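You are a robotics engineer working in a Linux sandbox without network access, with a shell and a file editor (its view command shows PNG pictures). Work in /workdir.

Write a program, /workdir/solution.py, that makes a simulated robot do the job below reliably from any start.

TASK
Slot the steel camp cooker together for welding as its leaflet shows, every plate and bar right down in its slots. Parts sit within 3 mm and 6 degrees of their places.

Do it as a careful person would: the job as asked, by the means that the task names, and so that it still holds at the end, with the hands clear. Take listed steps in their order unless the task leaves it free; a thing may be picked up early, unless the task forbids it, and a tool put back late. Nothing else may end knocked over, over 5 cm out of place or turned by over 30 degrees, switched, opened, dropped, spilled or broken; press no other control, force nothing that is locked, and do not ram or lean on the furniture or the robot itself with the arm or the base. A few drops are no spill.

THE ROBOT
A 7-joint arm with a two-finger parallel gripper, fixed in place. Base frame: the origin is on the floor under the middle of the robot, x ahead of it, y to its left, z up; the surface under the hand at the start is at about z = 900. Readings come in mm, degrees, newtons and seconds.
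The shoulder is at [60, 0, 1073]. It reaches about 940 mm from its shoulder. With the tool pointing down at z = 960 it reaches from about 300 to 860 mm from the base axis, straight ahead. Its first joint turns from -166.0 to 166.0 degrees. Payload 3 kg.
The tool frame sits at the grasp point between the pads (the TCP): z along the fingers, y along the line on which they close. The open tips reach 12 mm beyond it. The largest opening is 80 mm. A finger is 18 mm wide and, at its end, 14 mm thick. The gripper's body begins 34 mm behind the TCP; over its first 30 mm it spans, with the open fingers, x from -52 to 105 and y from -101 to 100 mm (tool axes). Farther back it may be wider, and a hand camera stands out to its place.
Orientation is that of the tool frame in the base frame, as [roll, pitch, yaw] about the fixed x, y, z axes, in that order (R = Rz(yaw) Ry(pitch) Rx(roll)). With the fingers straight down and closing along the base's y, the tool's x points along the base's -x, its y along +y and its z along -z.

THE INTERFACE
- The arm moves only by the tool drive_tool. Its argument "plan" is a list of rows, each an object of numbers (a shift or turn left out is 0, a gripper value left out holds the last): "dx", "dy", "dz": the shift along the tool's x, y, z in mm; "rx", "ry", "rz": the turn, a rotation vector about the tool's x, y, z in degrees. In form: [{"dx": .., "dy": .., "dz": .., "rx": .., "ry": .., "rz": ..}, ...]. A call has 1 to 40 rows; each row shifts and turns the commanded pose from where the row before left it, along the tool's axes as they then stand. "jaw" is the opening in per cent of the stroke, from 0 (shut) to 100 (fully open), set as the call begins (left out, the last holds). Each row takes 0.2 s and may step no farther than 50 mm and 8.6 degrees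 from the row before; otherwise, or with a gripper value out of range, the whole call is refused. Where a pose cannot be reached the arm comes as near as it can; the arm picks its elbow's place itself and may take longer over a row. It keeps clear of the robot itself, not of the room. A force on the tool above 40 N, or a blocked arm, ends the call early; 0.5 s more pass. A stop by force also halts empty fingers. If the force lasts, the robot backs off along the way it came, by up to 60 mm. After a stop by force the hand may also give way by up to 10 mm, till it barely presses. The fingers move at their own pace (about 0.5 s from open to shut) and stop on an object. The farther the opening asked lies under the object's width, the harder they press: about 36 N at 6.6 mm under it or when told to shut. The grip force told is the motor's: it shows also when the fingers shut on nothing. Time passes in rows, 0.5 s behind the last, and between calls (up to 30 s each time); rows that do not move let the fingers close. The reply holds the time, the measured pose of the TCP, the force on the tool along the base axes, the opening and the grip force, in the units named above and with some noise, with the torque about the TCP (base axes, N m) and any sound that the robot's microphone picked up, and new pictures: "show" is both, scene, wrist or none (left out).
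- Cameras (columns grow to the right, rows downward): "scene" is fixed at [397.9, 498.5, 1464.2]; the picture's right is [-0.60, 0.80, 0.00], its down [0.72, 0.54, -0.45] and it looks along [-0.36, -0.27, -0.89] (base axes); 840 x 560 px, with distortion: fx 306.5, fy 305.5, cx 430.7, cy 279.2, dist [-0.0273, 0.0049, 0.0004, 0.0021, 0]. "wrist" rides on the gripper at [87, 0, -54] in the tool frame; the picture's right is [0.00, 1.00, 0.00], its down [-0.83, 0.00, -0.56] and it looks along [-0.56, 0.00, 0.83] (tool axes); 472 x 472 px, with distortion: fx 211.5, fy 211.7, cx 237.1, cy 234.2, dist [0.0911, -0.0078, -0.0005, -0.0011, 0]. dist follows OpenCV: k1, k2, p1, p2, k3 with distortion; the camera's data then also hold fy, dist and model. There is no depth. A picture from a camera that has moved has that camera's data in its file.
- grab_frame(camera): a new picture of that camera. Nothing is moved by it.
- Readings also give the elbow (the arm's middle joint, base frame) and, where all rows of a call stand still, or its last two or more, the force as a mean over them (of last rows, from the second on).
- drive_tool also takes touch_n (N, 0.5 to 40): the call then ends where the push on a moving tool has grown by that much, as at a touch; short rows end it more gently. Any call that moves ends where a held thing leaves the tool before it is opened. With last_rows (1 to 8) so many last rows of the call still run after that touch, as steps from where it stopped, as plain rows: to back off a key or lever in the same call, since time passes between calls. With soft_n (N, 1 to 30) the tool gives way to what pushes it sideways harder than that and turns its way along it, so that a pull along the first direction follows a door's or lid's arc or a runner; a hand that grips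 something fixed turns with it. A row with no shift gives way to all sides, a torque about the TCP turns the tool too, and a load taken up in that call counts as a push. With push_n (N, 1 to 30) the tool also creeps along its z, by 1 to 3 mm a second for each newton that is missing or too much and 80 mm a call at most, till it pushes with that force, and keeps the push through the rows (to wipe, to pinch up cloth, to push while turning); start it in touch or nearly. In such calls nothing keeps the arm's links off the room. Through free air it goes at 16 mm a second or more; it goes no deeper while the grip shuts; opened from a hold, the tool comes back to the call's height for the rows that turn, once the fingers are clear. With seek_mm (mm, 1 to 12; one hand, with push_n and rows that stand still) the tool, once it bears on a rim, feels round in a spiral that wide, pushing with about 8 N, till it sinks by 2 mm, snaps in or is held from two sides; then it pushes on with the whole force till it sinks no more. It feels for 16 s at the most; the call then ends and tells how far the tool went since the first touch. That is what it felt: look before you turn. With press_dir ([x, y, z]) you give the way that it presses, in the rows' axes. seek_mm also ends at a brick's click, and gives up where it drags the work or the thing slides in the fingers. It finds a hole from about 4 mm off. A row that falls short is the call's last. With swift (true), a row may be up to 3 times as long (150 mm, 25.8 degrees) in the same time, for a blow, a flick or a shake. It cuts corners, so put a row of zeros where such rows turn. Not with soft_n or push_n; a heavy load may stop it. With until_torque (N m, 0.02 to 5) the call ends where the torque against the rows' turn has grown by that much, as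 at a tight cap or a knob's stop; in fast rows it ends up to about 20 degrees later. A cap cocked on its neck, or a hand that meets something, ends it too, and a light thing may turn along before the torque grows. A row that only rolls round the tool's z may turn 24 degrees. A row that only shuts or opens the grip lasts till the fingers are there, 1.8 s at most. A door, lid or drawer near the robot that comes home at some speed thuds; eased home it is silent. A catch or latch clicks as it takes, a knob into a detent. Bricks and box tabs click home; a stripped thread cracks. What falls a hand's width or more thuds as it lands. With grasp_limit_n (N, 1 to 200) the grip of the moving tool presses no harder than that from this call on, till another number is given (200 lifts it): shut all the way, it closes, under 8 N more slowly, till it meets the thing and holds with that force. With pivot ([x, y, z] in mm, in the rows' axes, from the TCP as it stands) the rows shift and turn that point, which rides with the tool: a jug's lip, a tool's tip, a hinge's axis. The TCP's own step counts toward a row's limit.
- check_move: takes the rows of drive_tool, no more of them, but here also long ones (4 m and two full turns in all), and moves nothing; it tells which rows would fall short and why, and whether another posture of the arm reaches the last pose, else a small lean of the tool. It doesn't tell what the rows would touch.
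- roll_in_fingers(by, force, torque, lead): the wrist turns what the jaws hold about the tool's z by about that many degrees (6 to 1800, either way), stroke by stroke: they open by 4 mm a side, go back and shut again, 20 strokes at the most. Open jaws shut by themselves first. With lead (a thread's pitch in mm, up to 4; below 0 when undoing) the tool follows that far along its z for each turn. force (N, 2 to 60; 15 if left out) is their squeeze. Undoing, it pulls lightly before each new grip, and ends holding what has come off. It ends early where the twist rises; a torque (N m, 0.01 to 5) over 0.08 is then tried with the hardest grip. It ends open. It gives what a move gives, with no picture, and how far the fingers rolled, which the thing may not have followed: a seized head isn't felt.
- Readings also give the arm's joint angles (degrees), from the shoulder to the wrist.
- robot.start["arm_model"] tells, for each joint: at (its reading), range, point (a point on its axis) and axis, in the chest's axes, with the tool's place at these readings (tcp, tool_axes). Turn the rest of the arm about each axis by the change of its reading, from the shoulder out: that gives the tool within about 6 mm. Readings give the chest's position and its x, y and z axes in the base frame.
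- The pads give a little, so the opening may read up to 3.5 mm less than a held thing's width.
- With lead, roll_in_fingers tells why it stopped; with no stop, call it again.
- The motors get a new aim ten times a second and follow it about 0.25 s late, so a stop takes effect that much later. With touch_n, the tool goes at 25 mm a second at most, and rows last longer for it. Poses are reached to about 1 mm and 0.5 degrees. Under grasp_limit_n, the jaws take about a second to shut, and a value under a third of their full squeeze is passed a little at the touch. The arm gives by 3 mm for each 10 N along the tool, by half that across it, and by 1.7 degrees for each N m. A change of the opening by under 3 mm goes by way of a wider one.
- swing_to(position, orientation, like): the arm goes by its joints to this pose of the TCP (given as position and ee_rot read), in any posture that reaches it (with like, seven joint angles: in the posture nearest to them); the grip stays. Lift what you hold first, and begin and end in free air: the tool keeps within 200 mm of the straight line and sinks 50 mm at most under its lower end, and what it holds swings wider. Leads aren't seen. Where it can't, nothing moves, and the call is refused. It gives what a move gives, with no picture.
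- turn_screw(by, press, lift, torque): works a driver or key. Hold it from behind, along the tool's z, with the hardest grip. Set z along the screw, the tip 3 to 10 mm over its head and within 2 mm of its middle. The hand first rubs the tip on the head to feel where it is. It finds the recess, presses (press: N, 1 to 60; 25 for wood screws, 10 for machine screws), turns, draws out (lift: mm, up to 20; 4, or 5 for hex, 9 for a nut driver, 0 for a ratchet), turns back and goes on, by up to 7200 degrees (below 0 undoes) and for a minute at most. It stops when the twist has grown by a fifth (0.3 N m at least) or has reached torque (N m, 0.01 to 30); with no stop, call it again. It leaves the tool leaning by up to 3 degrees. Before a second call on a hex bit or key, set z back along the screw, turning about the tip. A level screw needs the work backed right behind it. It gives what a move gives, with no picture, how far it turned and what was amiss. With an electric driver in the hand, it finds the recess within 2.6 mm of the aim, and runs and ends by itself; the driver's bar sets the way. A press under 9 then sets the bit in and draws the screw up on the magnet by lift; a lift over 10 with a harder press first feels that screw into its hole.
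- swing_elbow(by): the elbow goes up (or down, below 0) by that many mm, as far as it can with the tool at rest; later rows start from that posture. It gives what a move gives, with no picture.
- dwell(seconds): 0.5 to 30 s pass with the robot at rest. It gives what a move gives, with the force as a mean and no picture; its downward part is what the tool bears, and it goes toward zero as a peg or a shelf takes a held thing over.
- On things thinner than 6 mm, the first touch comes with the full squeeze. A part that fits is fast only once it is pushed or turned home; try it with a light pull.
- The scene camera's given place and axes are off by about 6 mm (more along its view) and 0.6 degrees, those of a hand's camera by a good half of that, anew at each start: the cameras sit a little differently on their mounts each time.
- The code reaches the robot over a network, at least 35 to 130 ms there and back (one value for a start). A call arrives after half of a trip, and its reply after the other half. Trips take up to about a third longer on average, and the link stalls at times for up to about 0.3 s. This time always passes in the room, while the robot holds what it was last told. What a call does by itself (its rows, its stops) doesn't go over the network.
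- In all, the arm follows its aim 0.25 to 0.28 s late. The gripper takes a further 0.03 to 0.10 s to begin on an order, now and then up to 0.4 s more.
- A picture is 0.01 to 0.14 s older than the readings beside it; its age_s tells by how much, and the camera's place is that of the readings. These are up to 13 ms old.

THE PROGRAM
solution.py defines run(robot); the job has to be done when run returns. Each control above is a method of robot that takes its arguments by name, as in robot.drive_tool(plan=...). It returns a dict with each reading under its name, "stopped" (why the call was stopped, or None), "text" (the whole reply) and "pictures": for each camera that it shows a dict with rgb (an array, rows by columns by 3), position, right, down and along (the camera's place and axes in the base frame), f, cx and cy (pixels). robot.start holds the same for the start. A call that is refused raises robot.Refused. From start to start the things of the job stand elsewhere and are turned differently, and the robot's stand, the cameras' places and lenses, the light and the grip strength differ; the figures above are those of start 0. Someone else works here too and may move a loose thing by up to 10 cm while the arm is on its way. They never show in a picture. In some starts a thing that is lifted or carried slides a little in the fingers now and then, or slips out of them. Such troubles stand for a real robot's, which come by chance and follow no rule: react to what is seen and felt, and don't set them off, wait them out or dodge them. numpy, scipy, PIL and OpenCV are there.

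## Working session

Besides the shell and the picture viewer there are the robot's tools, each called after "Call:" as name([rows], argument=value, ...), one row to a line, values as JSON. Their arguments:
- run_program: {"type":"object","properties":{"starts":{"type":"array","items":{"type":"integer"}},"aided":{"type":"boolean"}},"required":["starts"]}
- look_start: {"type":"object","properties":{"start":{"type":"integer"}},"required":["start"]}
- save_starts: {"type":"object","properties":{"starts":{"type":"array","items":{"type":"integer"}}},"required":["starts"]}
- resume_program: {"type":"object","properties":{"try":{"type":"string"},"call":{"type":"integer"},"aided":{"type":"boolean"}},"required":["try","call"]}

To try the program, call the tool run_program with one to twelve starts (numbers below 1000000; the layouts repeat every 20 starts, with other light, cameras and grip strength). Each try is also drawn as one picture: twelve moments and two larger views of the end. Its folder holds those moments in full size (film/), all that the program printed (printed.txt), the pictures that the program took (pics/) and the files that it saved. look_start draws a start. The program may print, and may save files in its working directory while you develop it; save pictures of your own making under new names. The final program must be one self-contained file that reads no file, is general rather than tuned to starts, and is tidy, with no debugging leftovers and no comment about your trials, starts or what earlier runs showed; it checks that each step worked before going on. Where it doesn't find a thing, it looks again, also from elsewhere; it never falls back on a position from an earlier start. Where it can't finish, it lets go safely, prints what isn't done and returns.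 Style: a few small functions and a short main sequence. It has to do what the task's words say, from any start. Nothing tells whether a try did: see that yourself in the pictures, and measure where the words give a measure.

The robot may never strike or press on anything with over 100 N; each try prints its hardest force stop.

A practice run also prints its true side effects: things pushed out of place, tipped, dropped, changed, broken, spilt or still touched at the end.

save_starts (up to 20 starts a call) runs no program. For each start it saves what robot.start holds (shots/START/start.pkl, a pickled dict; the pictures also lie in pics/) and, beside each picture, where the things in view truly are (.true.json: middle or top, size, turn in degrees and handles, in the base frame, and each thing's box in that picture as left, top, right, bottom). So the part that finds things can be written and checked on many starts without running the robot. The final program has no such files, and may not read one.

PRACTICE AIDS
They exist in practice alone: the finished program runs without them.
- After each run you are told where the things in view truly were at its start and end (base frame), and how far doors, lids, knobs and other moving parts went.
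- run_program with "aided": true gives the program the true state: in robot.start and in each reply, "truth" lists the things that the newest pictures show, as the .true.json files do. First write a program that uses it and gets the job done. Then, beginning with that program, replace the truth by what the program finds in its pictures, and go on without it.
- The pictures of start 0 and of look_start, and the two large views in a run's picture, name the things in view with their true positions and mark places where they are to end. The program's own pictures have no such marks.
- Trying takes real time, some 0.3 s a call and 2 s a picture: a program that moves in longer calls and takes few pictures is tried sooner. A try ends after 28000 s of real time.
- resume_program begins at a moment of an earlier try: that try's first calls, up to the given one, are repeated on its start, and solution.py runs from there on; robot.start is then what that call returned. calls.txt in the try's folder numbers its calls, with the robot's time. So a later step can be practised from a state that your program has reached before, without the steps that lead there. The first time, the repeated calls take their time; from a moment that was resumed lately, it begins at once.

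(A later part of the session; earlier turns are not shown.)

```bash
cd /workdir && sed -n 1,420p solution.py
```

```text
"""Slots the camp cooker together: grate, two side plates, vent plate, door plate, three pot bars.

Lengths are in mm, angles in degrees, poses are 4 x 4 matrices. A part's frame lies in the middle
of its top, with x along it, y across it (the way the fingers close) and z up.
"""
import itertools
from collections import namedtuple

import cv2
import numpy as np
from numpy.linalg import inv, norm
from scipy.spatial import cKDTree
from scipy.spatial.transform import Rotation

BENCH_Z = 900.0


# ---------------------------------------------------------------- poses

def pose(xyz=(0, 0, 0), yaw=0.0, pitch=0.0, roll=0.0):
    T = np.eye(4)
    T[:3, :3] = Rotation.from_euler("xyz", [roll, pitch, yaw], degrees=True).as_matrix()
    T[:3, 3] = xyz
    return T


def twist(v):
    """The pose made of a shift v[:3] and a rotation vector v[3:]."""
    T = pose(v[:3])
    T[:3, :3] = Rotation.from_rotvec(v[3:], degrees=True).as_matrix()
    return T


def offset(A, B):
    """Shift and rotation vector that lead from A to B, in A's axes."""
    D = inv(A) @ B
    return np.r_[D[:3, 3], Rotation.from_matrix(D[:3, :3]).as_rotvec(degrees=True)]


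def apply(T, points):
    return np.asarray(points, float) @ T[:3, :3].T + T[:3, 3]


def raised(T, height):
    return pose((0, 0, height)) @ T


def heading(v):
    return np.degrees(np.arctan2(v[1], v[0]))


def upright(T):
    return pose(T[:3, 3], heading(T[:3, 1]) - 90)


def roll_of(T):
    return np.degrees(np.arcsin(T[2, 1]))


def unit(v):
    return v / np.maximum(norm(v, axis=-1, keepdims=True), 1e-9)


# ---------------------------------------------------------------- shapes

class Slab:
    """Flat stock: closed outlines in its frame's x-z plane, with a thickness along y."""

    def __init__(self, loops, thickness, frame=np.eye(4)):
        self.a = np.vstack(loops).astype(float)
        self.b = np.vstack([np.roll(loop, -1, axis=0) for loop in loops]).astype(float)
        self.half, self.frame = thickness / 2, frame

    def edges(self):
        h = self.half
        for (x0, z0), (x1, z1) in zip(self.a, self.b):
            yield apply(self.frame, [(x0, -h, z0), (x1, -h, z1)])
            yield apply(self.frame, [(x0, h, z0), (x1, h, z1)])
            yield apply(self.frame, [(x0, -h, z0), (x0, h, z0)])

    def hides(self, T, eye, points):
        """Which of the points the slab covers, as seen from eye, when its part is at T."""
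        into = inv(T @ self.frame)
        eye = apply(into, eye)
        ray = apply(into, points) - eye
        ray -= 0.3 * unit(ray)
        low = np.insert(self.a.min(0), 1, -self.half)
        high = np.insert(self.a.max(0), 1, self.half)
        t = (np.array([low, high]) - eye)[:, None] / np.where(ray == 0, 1e-9, ray)
        enter, leave = np.maximum(t.min(0).max(1), 0), np.minimum(t.max(0).min(1), 1)
        hidden = enter < leave
        start = (eye + (enter[hidden, None] + 1e-6) * ray[hidden])[:, None, ::2]
        run = ((leave - enter)[hidden, None] * ray[hidden])[:, None, ::2]
        side, gap = self.b - self.a, self.a - start
        det = run[..., 0] * side[:, 1] - run[..., 1] * side[:, 0] + 1e-12
        on_run = (gap[..., 0] * side[:, 1] - gap[..., 1] * side[:, 0]) / det
        on_side = (gap[..., 0] * run[..., 1] - gap[..., 1] * run[..., 0]) / det
        ahead = (on_side >= 0) & (on_side < 1) & (on_run > 0)
        hidden[hidden] = (ahead.sum(1) % 2 == 1) | (ahead & (on_run < 1)).any(1)
        return hidden


class Shape:
    """A part made of slabs, with points sampled along all its edges.

    Top and rim are heights over the bench: of the part as it is laid out, and of the rack that it stands in.
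    """

    def __init__(self, *slabs, top=0.0, rim=0.0):
        self.slabs, self.top, self.rim = slabs, BENCH_Z + top, BENCH_Z + rim
        points, along, ids = [], [], []
        for i, (a, b) in enumerate(e for slab in slabs for e in slab.edges()):
            length = norm(b - a)
            if length > 2.9:
                for s in np.linspace(1.3, length - 1.3, max(3, int(length / 2.5))):
                    points.append(a + s * unit(b - a))
                    along.append(unit(b - a))
                    ids.append(i)
        self.points, self.along, self.ids = np.array(points), np.array(along), np.array(ids)
        self.length, self.width, self.height = np.ptp(self.points, axis=0)
        self.sunk = rim - top + self.height


def rectangle(x, z, length, height):
    return [(x + i * length / 2, z + k * height / 2) for i, k in ((-1, -1), (1, -1), (1, 1), (-1, 1))]


def slot(x, z, depth):
    """Left to right, a 5 mm slot with a chamfered mouth; it runs up from z if depth is positive."""
    c = z + np.sign(depth) * 1.5
    return [(x - 4, z), (x - 2.5, c), (x - 2.5, z + depth), (x + 2.5, z + depth), (x + 2.5, c), (x + 4, z)]


def tab(x, z, width, depth):
    left, right, end = x - width / 2, x + width / 2, z - depth
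    return [(left, z), (left, end + 1.5), (left + 1.5, end), (right - 1.5, end), (right, end + 1.5), (right, z)]


def outline(length, height, top=(), bottom=()):
    upper = [(-length / 2, 0), *itertools.chain(*top), (length / 2, 0)]
    lower = [(-length / 2, -height), *itertools.chain(*bottom), (length / 2, -height)]
    return upper + lower[::-1]


def lying(loops, thickness):
    return Slab(loops, thickness, pose((0, 0, -thickness / 2), roll=90))


END_OUTLINE = outline(150, 100, bottom=[slot(x, -100, 50) for x in (-55, 55)])
BAR_OUTLINE = outline(144, 30, bottom=[slot(x, -30, 9) for x in (-55, 55)])
BASE = Shape(lying([rectangle(0, 0, 170, 170)] + [rectangle(0, y, 41.6, 4.6) for y in (-30, 30)]
                   + [rectangle(x, y, 25, 5) for x in (-30, 30) for y in (-55, 55)], 6), top=26)
GRATE = Shape(lying([rectangle(0, 0, 96, 63)] + [rectangle(x, 0, 6, 44) for x in range(-36, 37, 12)], 3),
              *[Slab([outline(96, 20, bottom=[tab(0, -20, 40, 7)])], 3, pose((0, y, -3))) for y in (-30, 30)], top=30)
SIDE = Shape(Slab([outline(150, 100, [slot(x, 0, -50 if abs(x) > 50 else -8) for x in (-55, -30, 0, 30, 55)],
                           [tab(x, -100, 24, 11) for x in (-30, 30)])], 4), top=115, rim=34)
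VENT = Shape(Slab([END_OUTLINE], 4), top=104, rim=34)
DOOR = Shape(Slab([END_OUTLINE, rectangle(0, -50, 64, 50)], 4), top=104, rim=34)
BAR = Shape(Slab([BAR_OUTLINE], 4), top=34, rim=16)
FLAT_BAR = Shape(lying([np.add(BAR_OUTLINE, (0, 15))], 4), top=4)
PLATES, BARS = (SIDE, VENT, DOOR), (BAR, FLAT_BAR)
PLATE_RACK = Shape(lying([rectangle(0, 0, 174, 216)], 34), top=34)
BAR_RACK = Shape(lying([rectangle(0, 0, 168, 136)] + [rectangle(0, y, 156, 5) for y in (-50, 0, 50)], 16), top=16)
FINGER = Shape(Slab([[(0.2, 12), (16, 12), (18, -10), (30, -36), (8, -36), (6, -14), (0.2, -11)]], 23, pose(yaw=90)))
PALM = Shape(Slab([rectangle(0, -69, 28, 70)], 210))


# ---------------------------------------------------------------- pictures

class Part:
    def __init__(self, shape, at):
        self.shape, self.at, self.failures = shape, at, 0


def camera_of(picture):
    T = pose(picture["position"])
    T[:3, :3] = Rotation.from_matrix(np.column_stack([picture[k] for k in ("right", "down", "along")])).as_matrix()
    return T


class View:
    """One picture. The hand camera's views have the tool's pose and share the camera's mounting on it."""

    def __init__(self, picture, tool=None, opening=0.0, mounting=None):
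        self.focal = np.array([picture["f"], picture.get("fy", picture["f"])])
        self.centre = np.array([picture["cx"], picture["cy"]])
        self.dist = picture.get("dist", np.zeros(5))
        self.rgb = np.asarray(picture["rgb"], np.float32)
        self.light = cv2.GaussianBlur((self.rgb / 255) ** 2.2, (0, 0), 0.6)
        self.carrier, self.mounting, self.hand = np.eye(4), camera_of(picture), []
        if tool is not None:
            fingers = [Part(FINGER, tool @ pose(yaw=yaw) @ pose((0, opening / 2, 0))) for yaw in (0, 180)]
            self.carrier, self.mounting, self.hand = tool, mounting, [Part(PALM, tool), *fingers]

    @property
    def camera(self):
        return self.carrier @ self.mounting

    def project(self, points):
        p = apply(inv(self.camera), points)
        x, y = (p[..., i] / np.maximum(p[..., 2], 1e-3) for i in (0, 1))
        k1, k2, p1, p2, k3 = self.dist
        r2 = x * x + y * y
        k = 1 + r2 * (k1 + r2 * (k2 + r2 * k3))
        uv = np.stack([x * k + 2 * p1 * x * y + p2 * (r2 + 2 * x * x),
                       y * k + 2 * p2 * x * y + p1 * (r2 + 2 * y * y)], -1)
        return np.where((r2 < 4)[..., None], uv * self.focal + self.centre, -1000)

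    def shows(self, uv, margin=3):
        return ((uv > margin) & (uv < np.array(self.rgb.shape[1::-1]) - 1 - margin)).all(-1)

    def sees(self, points, parts):
        seen = self.shows(self.project(points))
        for part in [*parts, *self.hand]:
            for slab in part.shape.slabs:
                seen[seen] = ~slab.hides(part.at, self.camera[:3, 3], points[seen])
        return seen


def sample(image, uv):
    uv = uv.astype(np.float32)
    return cv2.remap(image, uv[..., 0], uv[..., 1], cv2.INTER_CUBIC, borderMode=cv2.BORDER_REPLICATE)


class Edges:
    """The edge points of a part that one view sees, each with the contrast found across it."""

    def __init__(self, view, part, others, reach):
        points = apply(part.at, part.shape.points)
        along = view.project(points + 0.1 * part.shape.along @ part.at[:3, :3].T) - view.project(points)
        seen = view.sees(points, [part, *others]) & (norm(along, axis=1) > 0.012) & (points[:, 2] > part.shape.rim)
        self.view, self.part, self.points, self.count = view, part, part.shape.points[seen], seen.sum()
        if self.count:
            self.uv, along = view.project(points[seen]), unit(along[seen])
            self.normal = along[:, ::-1] * (1, -1)
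            self.steps = np.arange(-reach, reach + 0.1, 0.5)
            line = self.uv[:, None] + np.arange(-reach - 0.5, reach + 0.6, 0.5)[:, None] * self.normal[:, None]
            light = sum(sample(view.light, line + s * along[:, None]) for s in (-0.8, 0, 0.8)) / 3
            self.rise = norm(light[:, 2:] - light[:, :-2], axis=2)
            self.contrast = 3.6 * self.rise / (abs(light[:, 1:-1].mean(2)) + 0.005) ** 0.75
            self.weight = np.ones(self.count)
            i, j = cKDTree(self.uv).query_pairs(6, output_type="ndarray").T
            ids, apart = part.shape.ids[seen], self.uv[i] - self.uv[j]
            crowded = ((ids[i] != ids[j]) & (abs((along[i] * along[j]).sum(1)) > 0.95)
                       & (abs((apart * self.normal[i]).sum(1)) < 2.2) & (norm(apart, axis=1) < 3))
            self.weight[np.r_[i[crowded], j[crowded]]] = 0.15

    def shift(self, points):
        return ((self.view.project(points) - self.uv) * self.normal).sum(1)

    def slopes(self):
        """Pixels across each edge per mm and degree: six columns for the part, six for the camera."""
        points = apply(self.part.at, self.points)
        slope = np.column_stack([self.shift(points + d) - self.shift(points - d) for d in 0.05 * np.eye(3)]) * 10
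        columns = []
        for T, sign in ((self.part.at, 1), (self.view.camera, -1)):
            local = sign * slope @ T[:3, :3]
            columns += [local, np.radians(np.cross(apply(inv(T), points), local))]
        return np.hstack(columns)

    def misses(self, window):
        """How far each edge in the picture lies from the model's, and how distinct it is."""
        before, here, after = self.rise[:, :-2], self.rise[:, 1:-1], self.rise[:, 2:]
        miss = self.steps[1:-1] + 0.25 * (after - before) / np.maximum(2 * here - before - after, 1e-6)
        miss -= self.shift(apply(self.part.at, self.points))[:, None]
        contrast = self.contrast[:, 1:-1] * ((here >= before) & (here > after))
        distinct = contrast ** 2 / (contrast ** 2 + 0.3 ** 2)
        best = np.arange(self.count), (distinct * np.sqrt(contrast) * np.exp(-(miss / window) ** 2 / 2)).argmax(1)
        return np.clip(miss[best], -50, 50), distinct[best]


def edges_in(views, part, others, reach):
    found = [Edges(view, part, [o for o in others if o is not part], reach) for view in views]
    return [edges for edges in found if edges.count]


def search(views, part, others, span, step):
    """Moves the part to the pose, on a grid within +-span, where most of its edges show."""
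    found = edges_in(views, part, others, 30)
    axes = [np.arange(-int(s / step), int(s / step) + 1) * step for s in span]
    grid = np.array(list(itertools.product(*axes)), np.float32)
    score = -1e-3 * norm(grid, axis=1)
    for edges in found:
        merit = edges.weight[:, None] * edges.contrast / (edges.contrast + 0.5)
        merit[:, [0, -1]] = 0
        for slope, row in zip(edges.slopes()[:, :6].astype(np.float32), merit):
            score += row.take((2 * (grid @ slope) + len(row) / 2).astype(int), mode="clip")
    part.at = part.at @ twist(grid[score.argmax()])


def refine(views, part, others, freedom, camera_freedom=(0,) * 6):
    """Fits the part's pose, and the hand camera's mounting if it is given freedom, to the edges.

    A freedom is the expected error in mm and degrees. Returns the share of edges that agree.
    """
    stiffness = 1 / np.maximum(np.r_[freedom, camera_freedom], 1e-4) ** 2
    moved, agreement = np.zeros(12), 0.0
    for window in (2.0, 1.0):
        found = edges_in(views, part, others, 6)
        for scale in np.array([1, 0.7, 0.5, 0.4]) * window if found else ():
            miss, distinct = np.hstack([edges.misses(window) for edges in found])
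            slopes = np.vstack([edges.slopes() for edges in found])
            worth = np.hstack([edges.weight for edges in found])
            weighted = slopes.T * worth * distinct / (1 + (miss / scale) ** 2) ** 2
            step = np.linalg.solve(weighted @ slopes + np.diag(stiffness), weighted @ miss - stiffness * moved)
            moved += step
            part.at = part.at @ twist(step[:6])
            if any(camera_freedom):
                views[0].mounting[:] = views[0].mounting @ twist(step[6:])
            agreement = worth @ ((abs(miss) < 0.7) & (distinct > 0.3)) / max(worth.sum(), 20)
    return agreement


# ---------------------------------------------------------------- the arm

SHOULDER = np.array([60.0, 0.0, 1073.0])
TRAVEL_Z = BENCH_Z + 180


class Trouble(Exception):
    """A step did not work."""


def hand_at(xyz, yaw, lean=0.0):
    """The tool pointing down with its camera on the side of yaw; a positive lean lifts the camera."""
    return pose(xyz, yaw, roll=180) @ pose(pitch=lean)


def bearing(point):
    return heading(point[:2] - SHOULDER[:2])


def facing_robot(T, side):
    """T, turned half round if its given side does not point toward the robot."""
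    return T if apply(inv(T), SHOULDER) @ side > 0 else T @ pose(yaw=180)


def stretch(T):
    """Distance from shoulder to wrist with the tool at T; the straight arm has 719 mm."""
    x, y, z = apply(inv(T), SHOULDER)
    return np.hypot(np.hypot(x, y) - 88, z + 207)


def wrist_angle(T):
    """The last joint's angle with the tool at T; it turns from -209 to 119 degrees."""
    return (225 - heading(apply(inv(T), SHOULDER))) % 360 - 225


def within_reach(T, limit=690, pivot=None):
    """T, leant toward the robot about the pivot as far as the arm's length asks."""
    about = pose(T[:3, 3] if pivot is None else pivot, bearing(T[:3, 3]))
    for lean in np.arange(0, 60, 0.25):
        leant = about @ pose(pitch=-lean) @ inv(about) @ T
        if stretch(leant) <= limit:
            return leant
    raise Trouble("it is out of reach")


class Arm:
    def __init__(self, robot):
        self.robot, self.now = robot, robot.start
        self.aim, self.mounting = self.tool, inv(self.tool) @ camera_of(self.now["pictures"]["wrist"])

    @property
    def tool(self):
        return pose(self.now["position"], *self.now["ee_rot"][::-1])

    @property
    def load(self):
        """Force and torque on the tool, in base axes."""
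        return np.r_[self.now.get("mean force", self.now["contact_force"]), self.now["torque"]]

    @property
    def opening(self):
        return self.now["opening"]

    def look(self):
        self.drive(rest=1, show="wrist")
        return View(self.now["pictures"]["wrist"], self.tool, self.opening, self.mounting)

    def look_at(self, point, side, lean, height, slant):
        """A picture from that high over the point and slant degrees off, toward side from its bearing."""
        yaw = bearing(point) + side
        eye = apply(pose(point, yaw), (height * np.tan(np.radians(slant)), 0, height))
        self.travel(within_reach(hand_at(eye, yaw, lean) @ pose(-self.mounting[:3, 3]), pivot=point))
        return self.look()

    def arrived(self, reply):
        self.now = reply
        if reply["stopped"] or any(key.startswith("out of reach") for key in reply):
            self.aim = self.tool
            return False
        return True

    def drive(self, *goals, pace=20.0, rest=2, **options):
        """Goes straight through the goals, pace mm to a row. Returns False if it was stopped."""
        rows = []
        for goal in goals:
            way = offset(self.aim, goal)
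            count = int(max(norm(way[:3]) / pace, norm(way[3:]) / 7)) + 1
            for i in range(count):
                step = offset(twist(way * i / count), twist(way * (i + 1) / count))
                rows.append(dict(zip(("dx", "dy", "dz", "rx", "ry", "rz"), step.tolist())))
            self.aim = goal
        rows += [{"dz": 0.0}] * rest
        return all(self.arrived(self.robot.drive_tool(plan=rows[i:i + 40], **options)) for i in range(0, len(rows), 40))

    def swing(self, goal, splits=2):
        """Goes to goal by the joints, in halves if need be, with the elbow up. Returns False if it was stopped."""
        angles = Rotation.from_matrix(goal[:3, :3]).as_euler("xyz", degrees=True)
        posture = [bearing(goal[:3, 3]), 15, 0, 90, 0, 75, wrist_angle(goal)]
        try:
            reply = self.robot.swing_to(position=goal[:3, 3].tolist(), orientation=angles.tolist(),
                                        like=[float(angle) for angle in posture])
        except self.robot.Refused:
            if not splits:
                return self.drive(goal)
            middle = (self.aim[:3, 3] + goal[:3, 3]) / 2 + (0, 0, 30)
            turn = (wrist_angle(self.aim) + wrist_angle(goal)) / 2
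            halfway = within_reach(hand_at(middle, bearing(middle) + 180 - turn))
```

Call:
run_program(starts=[110,111,112,113,114,115,116,117,118,119])

```text
start 110: the program ran to its end; ended at 645 s after 231 calls; force stops 0; side effects: cs grate on the floor; picture: runs/044_start110/film.png
truly, at the start (base frame, mm): cooker base middle [404.0, 325.0, 913.0], turned -37.0 degrees; fire grate middle [538.0, 76.0, 915.0], turned 93.0 degrees; side plate middle [231.0, 443.0, 960.0], turned -45.0 degrees; side plate middle [274.0, 486.0, 960.0], turned -45.0 degrees; door plate middle [316.0, 528.0, 954.0], turned -45.0 degrees; vent plate middle [359.0, 571.0, 954.0], turned -45.0 degrees; pot bar middle [567.0, 228.0, 919.0], turned -45.0 degrees; pot bar middle [603.0, 263.0, 919.0], turned -45.0 degrees; pot bar middle [638.0, 298.0, 919.0], turned -45.0 degrees; burnt brush block middle [638.0, 8.0, 914.0], turned -45.0 degrees; knurled lock nut middle [726.0, 97.0, 1021.0], turned -45.0 degrees; new grinding disc middle [726.0, 97.0, 1011.0], turned -45.0 degrees; clogged dust filter middle [680.0, -34.0, 914.0], turned -45.0 degrees
truly, at the end (base frame, mm): cooker base middle [404.0, 325.0, 913.0], turned -37.0 degrees; fire grate middle [847.0, -656.0, 15.0], turned -3.0 degrees; side plate middle [231.0, 443.0, 960.0], turned -45.0 degrees; side plate middle [274.0, 486.0, 960.0], turned -45.0 degrees; door plate middle [316.0, 528.0, 954.0], turned -45.0 degrees; vent plate middle [359.0, 571.0, 954.0], turned -45.0 degrees; pot bar middle [567.0, 228.0, 919.0], turned -45.0 degrees; pot bar middle [603.0, 263.0, 919.0], turned -45.0 degrees; pot bar middle [638.0, 298.0, 919.0], turned -45.0 degrees; knurled lock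 nut middle [726.0, 97.0, 1021.0], turned -45.0 degrees; new grinding disc middle [726.0, 97.0, 1011.0], turned -45.0 degrees; burnt brush block middle [638.0, 8.0, 914.0], turned -45.0 degrees; clogged dust filter middle [680.0, -34.0, 914.0], turned -45.0 degrees; service cover middle [870.0, -47.0, 982.0], turned -45.0 degrees; ear defenders middle [757.0, 474.0, 941.0], turned 45.0 degrees
truly, parts that move: left workbench drawer slides from 0 (shut) to 415 (open) mm: 0 at the start, 0 to 0 on the way, 0 at the end
grate: the arm did not get there (stopped in row 8: the held thing left the tool; the commanded pose is now the measured one)
grate: it is not to be seen where it can be picked up
grate: it is not to be seen where it can be picked up
grate: it is not to be seen where it can be picked up
grate: it is not to be seen where it can be picked up
grate: it is not to be seen where it can be picked up
grate: it is not to be seen where it can be picked up
grate: it is not to be seen where it can be picked up
grate: it is not to be seen where it can be picked up
grate: it is not to be seen where it can be picked up
Stopped because the grate could not be put in. Not done: grate, first side plate, second side plate, vent plate, door plate, first pot bar, second pot bar, third pot bar.

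start 111: the program ran to its end; ended at 699 s after 360 calls; force stops 0; side effects: none; picture: runs/044_start111/film.png
truly, at the start (base frame, mm): cooker base middle [663.0, 96.0, 913.0], turned -11.0 degrees; fire grate middle [592.0, -169.0, 915.0], turned -157.0 degrees; side plate middle [627.0, 300.0, 960.0], turned -90.0 degrees; side plate middle [687.0, 300.0, 960.0], turned -90.0 degrees; door plate middle [747.0, 300.0, 954.0], turned -90.0 degrees; vent plate middle [807.0, 300.0, 954.0], turned -90.0 degrees; pot bar middle [712.0, -90.0, 919.0], turned -90.0 degrees; pot bar middle [762.0, -90.0, 919.0], turned -90.0 degrees; pot bar middle [812.0, -90.0, 919.0], turned -90.0 degrees
truly, at the end (base frame, mm): cooker base middle [663.0, 96.0, 913.0], turned -11.0 degrees; fire grate middle [662.0, 96.0, 934.0], turned 169.0 degrees; side plate middle [609.0, 107.0, 971.0], turned -101.0 degrees; side plate middle [717.0, 86.0, 971.0], turned -101.0 degrees; door plate middle [652.0, 43.0, 976.0], turned 169.0 degrees; vent plate middle [673.0, 150.0, 976.0], turned -11.0 degrees; pot bar middle [669.0, 125.0, 1024.0], turned 169.0 degrees; pot bar middle [663.0, 96.0, 1024.0], turned 169.0 degrees; pot bar middle [657.0, 66.0, 1024.0], turned 169.0 degrees; cooker leaflet middle [1094.0, 105.0, 1220.0], turned -90.0 degrees; knurled lock nut middle [732.0, -295.0, 1021.0], turned -90.0 degrees; new grinding disc middle [732.0, -295.0, 1011.0], turned -90.0 degrees; ear defenders middle [1020.0, -50.0, 941.0], turned 0.0 degrees
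grate: it is no longer where it was
The cooker is slotted together.

start 112: the program ran to its end; ended at 626 s after 321 calls; force stops 0; side effects: none; picture: runs/044_start112/film.png
truly, at the start (base frame, mm): cooker base middle [359.0, 436.0, 913.0], turned -45.0 degrees; fire grate middle [429.0, 219.0, 915.0], turned 62.0 degrees; side plate middle [161.0, 514.0, 960.0], turned -45.0 degrees; side plate middle [203.0, 556.0, 960.0], turned -45.0 degrees; door plate middle [245.0, 599.0, 954.0], turned -45.0 degrees; vent plate middle [288.0, 641.0, 954.0], turned -45.0 degrees; pot bar middle [496.0, 298.0, 919.0], turned -45.0 degrees; pot bar middle [532.0, 334.0, 919.0], turned -45.0 degrees; pot bar middle [567.0, 369.0, 919.0], turned -45.0 degrees
truly, at the end (base frame, mm): cooker base middle [359.0, 436.0, 913.0], turned -45.0 degrees; fire grate middle [359.0, 436.0, 934.0], turned 135.0 degrees; side plate middle [320.0, 475.0, 971.0], turned -135.0 degrees; side plate middle [398.0, 397.0, 971.0], turned -135.0 degrees; door plate middle [320.0, 397.0, 976.0], turned -45.0 degrees; vent plate middle [398.0, 475.0, 976.0], turned -45.0 degrees; pot bar middle [380.0, 457.0, 1024.0], turned -45.0 degrees; pot bar middle [359.0, 436.0, 1024.0], turned -45.0 degrees; pot bar middle [338.0, 415.0, 1024.0], turned -45.0 degrees; cooker leaflet middle [628.0, 706.0, 1220.0], turned -45.0 degrees; ear defenders middle [686.0, 544.0, 941.0], turned 45.0 degrees; knurled lock nut middle [656.0, 167.0, 1021.0], turned -45.0 degrees; new grinding disc middle [656.0, 167.0, 1011.0], turned -45.0 degrees
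The cooker is slotted together.

start 113: the program ran to its end; ended at 649 s after 337 calls; force stops 0; side effects: none; picture: runs/044_start113/film.png
truly, at the start (base frame, mm): cooker base middle [534.0, -98.0, 913.0], turned -83.0 degrees; fire grate middle [740.0, -58.0, 915.0], turned -111.0 degrees; side plate middle [477.0, 100.0, 960.0], turned -90.0 degrees; side plate middle [537.0, 100.0, 960.0], turned -90.0 degrees; door plate middle [597.0, 100.0, 954.0], turned -90.0 degrees; vent plate middle [657.0, 100.0, 954.0], turned -90.0 degrees; pot bar middle [562.0, -290.0, 919.0], turned -90.0 degrees; pot bar middle [612.0, -290.0, 919.0], turned -90.0 degrees; pot bar middle [662.0, -290.0, 919.0], turned -90.0 degrees
truly, at the end (base frame, mm): cooker base middle [534.0, -98.0, 913.0], turned -83.0 degrees; fire grate middle [533.0, -97.0, 934.0], turned 97.0 degrees; side plate middle [528.0, -43.0, 971.0], turned -173.0 degrees; side plate middle [540.0, -152.0, 971.0], turned -173.0 degrees; door plate middle [479.0, -104.0, 976.0], turned 96.0 degrees; vent plate middle [588.0, -91.0, 976.0], turned -83.0 degrees; pot bar middle [563.0, -94.0, 1024.0], turned -84.0 degrees; pot bar middle [534.0, -98.0, 1024.0], turned -84.0 degrees; pot bar middle [505.0, -101.0, 1024.0], turned -84.0 degrees; cooker leaflet middle [944.0, -95.0, 1220.0], turned -90.0 degrees; knurled lock nut middle [582.0, -495.0, 1021.0], turned -90.0 degrees; ear defenders middle [870.0, -250.0, 941.0], turned 0.0 degrees; new grinding disc middle [582.0, -495.0, 1011.0], turned -90.0 degrees
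The cooker is slotted together.

start 114: the program ran to its end; ended at 615 s after 320 calls; force stops 0; side effects: none; picture: runs/044_start114/film.png
truly, at the start (base frame, mm): cooker base middle [452.0, 363.0, 913.0], turned -42.0 degrees; fire grate middle [558.0, 153.0, 915.0], turned -169.0 degrees; side plate middle [267.0, 479.0, 960.0], turned -45.0 degrees; side plate middle [309.0, 521.0, 960.0], turned -45.0 degrees; door plate middle [351.0, 564.0, 954.0], turned -45.0 degrees; vent plate middle [394.0, 606.0, 954.0], turned -45.0 degrees; pot bar middle [602.0, 263.0, 919.0], turned -45.0 degrees; pot bar middle [638.0, 298.0, 919.0], turned -45.0 degrees; pot bar middle [673.0, 334.0, 919.0], turned -45.0 degrees
truly, at the end (base frame, mm): cooker base middle [452.0, 363.0, 913.0], turned -42.0 degrees; fire grate middle [453.0, 363.0, 934.0], turned 138.0 degrees; side plate middle [412.0, 400.0, 971.0], turned -132.0 degrees; side plate middle [493.0, 326.0, 971.0], turned -132.0 degrees; door plate middle [415.0, 322.0, 976.0], turned -42.0 degrees; vent plate middle [490.0, 404.0, 976.0], turned -42.0 degrees; pot bar middle [472.0, 385.0, 1024.0], turned -42.0 degrees; pot bar middle [452.0, 363.0, 1024.0], turned -42.0 degrees; pot bar middle [432.0, 341.0, 1024.0], turned -42.0 degrees; ear defenders middle [792.0, 509.0, 941.0], turned 45.0 degrees
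The cooker is slotted together.

start 115: the program ran to its end; ended at 652 s after 345 calls; force stops 0; side effects: none; picture: runs/044_start115/film.png
truly, at the start (base frame, mm): cooker base middle [538.0, 463.0, 913.0], turned -51.0 degrees; fire grate middle [640.0, 138.0, 915.0], turned 175.0 degrees; side plate middle [302.0, 514.0, 960.0], turned -45.0 degrees; side plate middle [344.0, 556.0, 960.0], turned -45.0 degrees; door plate middle [387.0, 599.0, 954.0], turned -45.0 degrees; vent plate middle [429.0, 641.0, 954.0], turned -45.0 degrees; pot bar middle [638.0, 298.0, 919.0], turned -45.0 degrees; pot bar middle [673.0, 334.0, 919.0], turned -45.0 degrees; pot bar middle [709.0, 369.0, 919.0], turned -45.0 degrees
truly, at the end (base frame, mm): cooker base middle [538.0, 463.0, 913.0], turned -51.0 degrees; fire grate middle [538.0, 463.0, 934.0], turned 129.0 degrees; side plate middle [504.0, 505.0, 971.0], turned -141.0 degrees; side plate middle [573.0, 420.0, 971.0], turned -141.0 degrees; door plate middle [495.0, 428.0, 976.0], turned -51.0 degrees; vent plate middle [581.0, 498.0, 976.0], turned -51.0 degrees; pot bar middle [562.0, 481.0, 1024.0], turned -51.0 degrees; pot bar middle [538.0, 463.0, 1024.0], turned -51.0 degrees; pot bar middle [515.0, 444.0, 1024.0], turned -51.0 degrees; cooker leaflet middle [822.0, 651.0, 1220.0], turned -45.0 degrees; ear defenders middle [827.0, 544.0, 941.0], turned 45.0 degrees; knurled lock nut middle [797.0, 167.0, 1021.0], turned -45.0 degrees; new grinding disc middle [797.0, 167.0, 1011.0], turned -45.0 degrees
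The cooker is slotted together.

start 116: the program ran to its end; ended at 663 s after 344 calls; force stops 0; side effects: none; picture: runs/044_start116/film.png
truly, at the start (base frame, mm): cooker base middle [352.0, 493.0, 913.0], turned 134.0 degrees; fire grate middle [494.0, 303.0, 915.0], turned 63.0 degrees; side plate middle [196.0, 620.0, 960.0], turned -45.0 degrees; side plate middle [238.0, 663.0, 960.0], turned -45.0 degrees; door plate middle [281.0, 705.0, 954.0], turned -45.0 degrees; vent plate middle [323.0, 747.0, 954.0], turned -45.0 degrees; pot bar middle [532.0, 404.0, 919.0], turned -45.0 degrees; pot bar middle [567.0, 440.0, 919.0], turned -45.0 degrees; pot bar middle [602.0, 475.0, 919.0], turned -45.0 degrees; knurled lock nut middle [691.0, 274.0, 1021.0], turned -45.0 degrees; new grinding disc middle [691.0, 274.0, 1011.0], turned -45.0 degrees; burnt brush block middle [602.0, 185.0, 914.0], turned -45.0 degrees; clogged dust filter middle [645.0, 143.0, 914.0], turned -45.0 degrees; cover knob middle [834.0, 130.0, 1002.0], turned -45.0 degrees; service cover middle [834.0, 130.0, 982.0], turned -45.0 degrees
truly, at the end (base frame, mm): cooker base middle [352.0, 493.0, 913.0], turned 134.0 degrees; fire grate middle [353.0, 493.0, 934.0], turned -46.0 degrees; side plate middle [314.0, 532.0, 971.0], turned -136.0 degrees; side plate middle [391.0, 453.0, 971.0], turned -136.0 degrees; door plate middle [313.0, 454.0, 976.0], turned -46.0 degrees; vent plate middle [392.0, 531.0, 976.0], turned -46.0 degrees; pot bar middle [374.0, 514.0, 1024.0], turned -46.0 degrees; pot bar middle [352.0, 493.0, 1024.0], turned -46.0 degrees; pot bar middle [331.0, 472.0, 1024.0], turned -46.0 degrees; cooker leaflet middle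 [666.0, 817.0, 1220.0], turned -45.0 degrees
The cooker is slotted together.

start 117: the program ran to its end; ended at 609 s after 318 calls; force stops 0; side effects: none; picture: runs/044_start117/film.png
truly, at the start (base frame, mm): cooker base middle [332.0, 416.0, 913.0], turned -44.0 degrees; fire grate middle [464.0, 558.0, 915.0], turned 26.0 degrees; side plate middle [161.0, 514.0, 960.0], turned -45.0 degrees; side plate middle [203.0, 556.0, 960.0], turned -45.0 degrees; door plate middle [245.0, 599.0, 954.0], turned -45.0 degrees; vent plate middle [288.0, 641.0, 954.0], turned -45.0 degrees; pot bar middle [496.0, 298.0, 919.0], turned -45.0 degrees; pot bar middle [532.0, 334.0, 919.0], turned -45.0 degrees; pot bar middle [567.0, 369.0, 919.0], turned -45.0 degrees; knurled lock nut middle [656.0, 167.0, 1021.0], turned -45.0 degrees; new grinding disc middle [656.0, 167.0, 1011.0], turned -45.0 degrees
truly, at the end (base frame, mm): cooker base middle [332.0, 416.0, 913.0], turned -44.0 degrees; fire grate middle [332.0, 417.0, 934.0], turned 136.0 degrees; side plate middle [292.0, 455.0, 971.0], turned -134.0 degrees; side plate middle [371.0, 378.0, 971.0], turned -134.0 degrees; door plate middle [293.0, 378.0, 976.0], turned -44.0 degrees; vent plate middle [370.0, 456.0, 976.0], turned -44.0 degrees; pot bar middle [353.0, 437.0, 1024.0], turned -44.0 degrees; pot bar middle [331.0, 416.0, 1024.0], turned -44.0 degrees; pot bar middle [311.0, 395.0, 1024.0], turned -44.0 degrees; cooker leaflet middle [628.0, 715.0, 1220.0], turned -45.0 degrees; ear defenders middle [686.0, 544.0, 941.0], turned 45.0 degrees
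The cooker is slotted together.

start 118: the program ran to its end; ended at 716 s after 376 calls; force stops 0; side effects: none; picture: runs/044_start118/film.png
truly, at the start (base frame, mm): cooker base middle [421.0, 489.0, 913.0], turned -55.0 degrees; fire grate middle [446.0, 222.0, 915.0], turned -11.0 degrees; side plate middle [196.0, 549.0, 960.0], turned -45.0 degrees; side plate middle [238.0, 592.0, 960.0], turned -45.0 degrees; door plate middle [281.0, 634.0, 954.0], turned -45.0 degrees; vent plate middle [323.0, 677.0, 954.0], turned -45.0 degrees; pot bar middle [532.0, 334.0, 919.0], turned -45.0 degrees; pot bar middle [567.0, 369.0, 919.0], turned -45.0 degrees; pot bar middle [602.0, 404.0, 919.0], turned -45.0 degrees
truly, at the end (base frame, mm): cooker base middle [421.0, 489.0, 913.0], turned -55.0 degrees; fire grate middle [420.0, 489.0, 934.0], turned 125.0 degrees; side plate middle [389.0, 534.0, 971.0], turned -145.0 degrees; side plate middle [453.0, 444.0, 971.0], turned -145.0 degrees; door plate middle [376.0, 457.0, 976.0], turned -55.0 degrees; vent plate middle [466.0, 520.0, 976.0], turned -55.0 degrees; pot bar middle [445.0, 506.0, 1024.0], turned -55.0 degrees; pot bar middle [421.0, 489.0, 1024.0], turned -55.0 degrees; pot bar middle [397.0, 472.0, 1024.0], turned -55.0 degrees; cooker leaflet middle [664.0, 741.0, 1220.0], turned -45.0 degrees; ear defenders middle [721.0, 580.0, 941.0], turned 45.0 degrees; knurled lock nut middle [691.0, 203.0, 1021.0], turned -45.0 degrees; new grinding disc middle [691.0, 203.0, 1011.0], turned -45.0 degrees
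The cooker is slotted together.

start 119: the program ran to its end; ended at 651 s after 329 calls; force stops 0; side effects: none; picture: runs/044_start119/film.png
truly, at the start (base frame, mm): cooker base middle [332.0, 493.0, 913.0], turned 133.0 degrees; fire grate middle [457.0, 601.0, 915.0], turned 6.0 degrees; side plate middle [161.0, 585.0, 960.0], turned -45.0 degrees; side plate middle [203.0, 627.0, 960.0], turned -45.0 degrees; door plate middle [246.0, 670.0, 954.0], turned -45.0 degrees; vent plate middle [288.0, 712.0, 954.0], turned -45.0 degrees; pot bar middle [496.0, 369.0, 919.0], turned -45.0 degrees; pot bar middle [532.0, 404.0, 919.0], turned -45.0 degrees; pot bar middle [567.0, 440.0, 919.0], turned -45.0 degrees; knurled lock nut middle [656.0, 238.0, 1021.0], turned -45.0 degrees; new grinding disc middle [656.0, 238.0, 1011.0], turned -45.0 degrees; burnt brush block middle [567.0, 150.0, 914.0], turned -45.0 degrees
truly, at the end (base frame, mm): cooker base middle [332.0, 493.0, 913.0], turned 133.0 degrees; fire grate middle [332.0, 493.0, 934.0], turned 133.0 degrees; side plate middle [295.0, 534.0, 971.0], turned -137.0 degrees; side plate middle [370.0, 453.0, 971.0], turned -137.0 degrees; door plate middle [292.0, 456.0, 976.0], turned -47.0 degrees; vent plate middle [373.0, 530.0, 976.0], turned -47.0 degrees; pot bar middle [354.0, 514.0, 1024.0], turned -47.0 degrees; pot bar middle [332.0, 493.0, 1024.0], turned -47.0 degrees; pot bar middle [311.0, 473.0, 1024.0], turned -47.0 degrees; cooker leaflet middle [628.0, 777.0, 1220.0], turned -45.0 degrees
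The cooker is slotted together.
```

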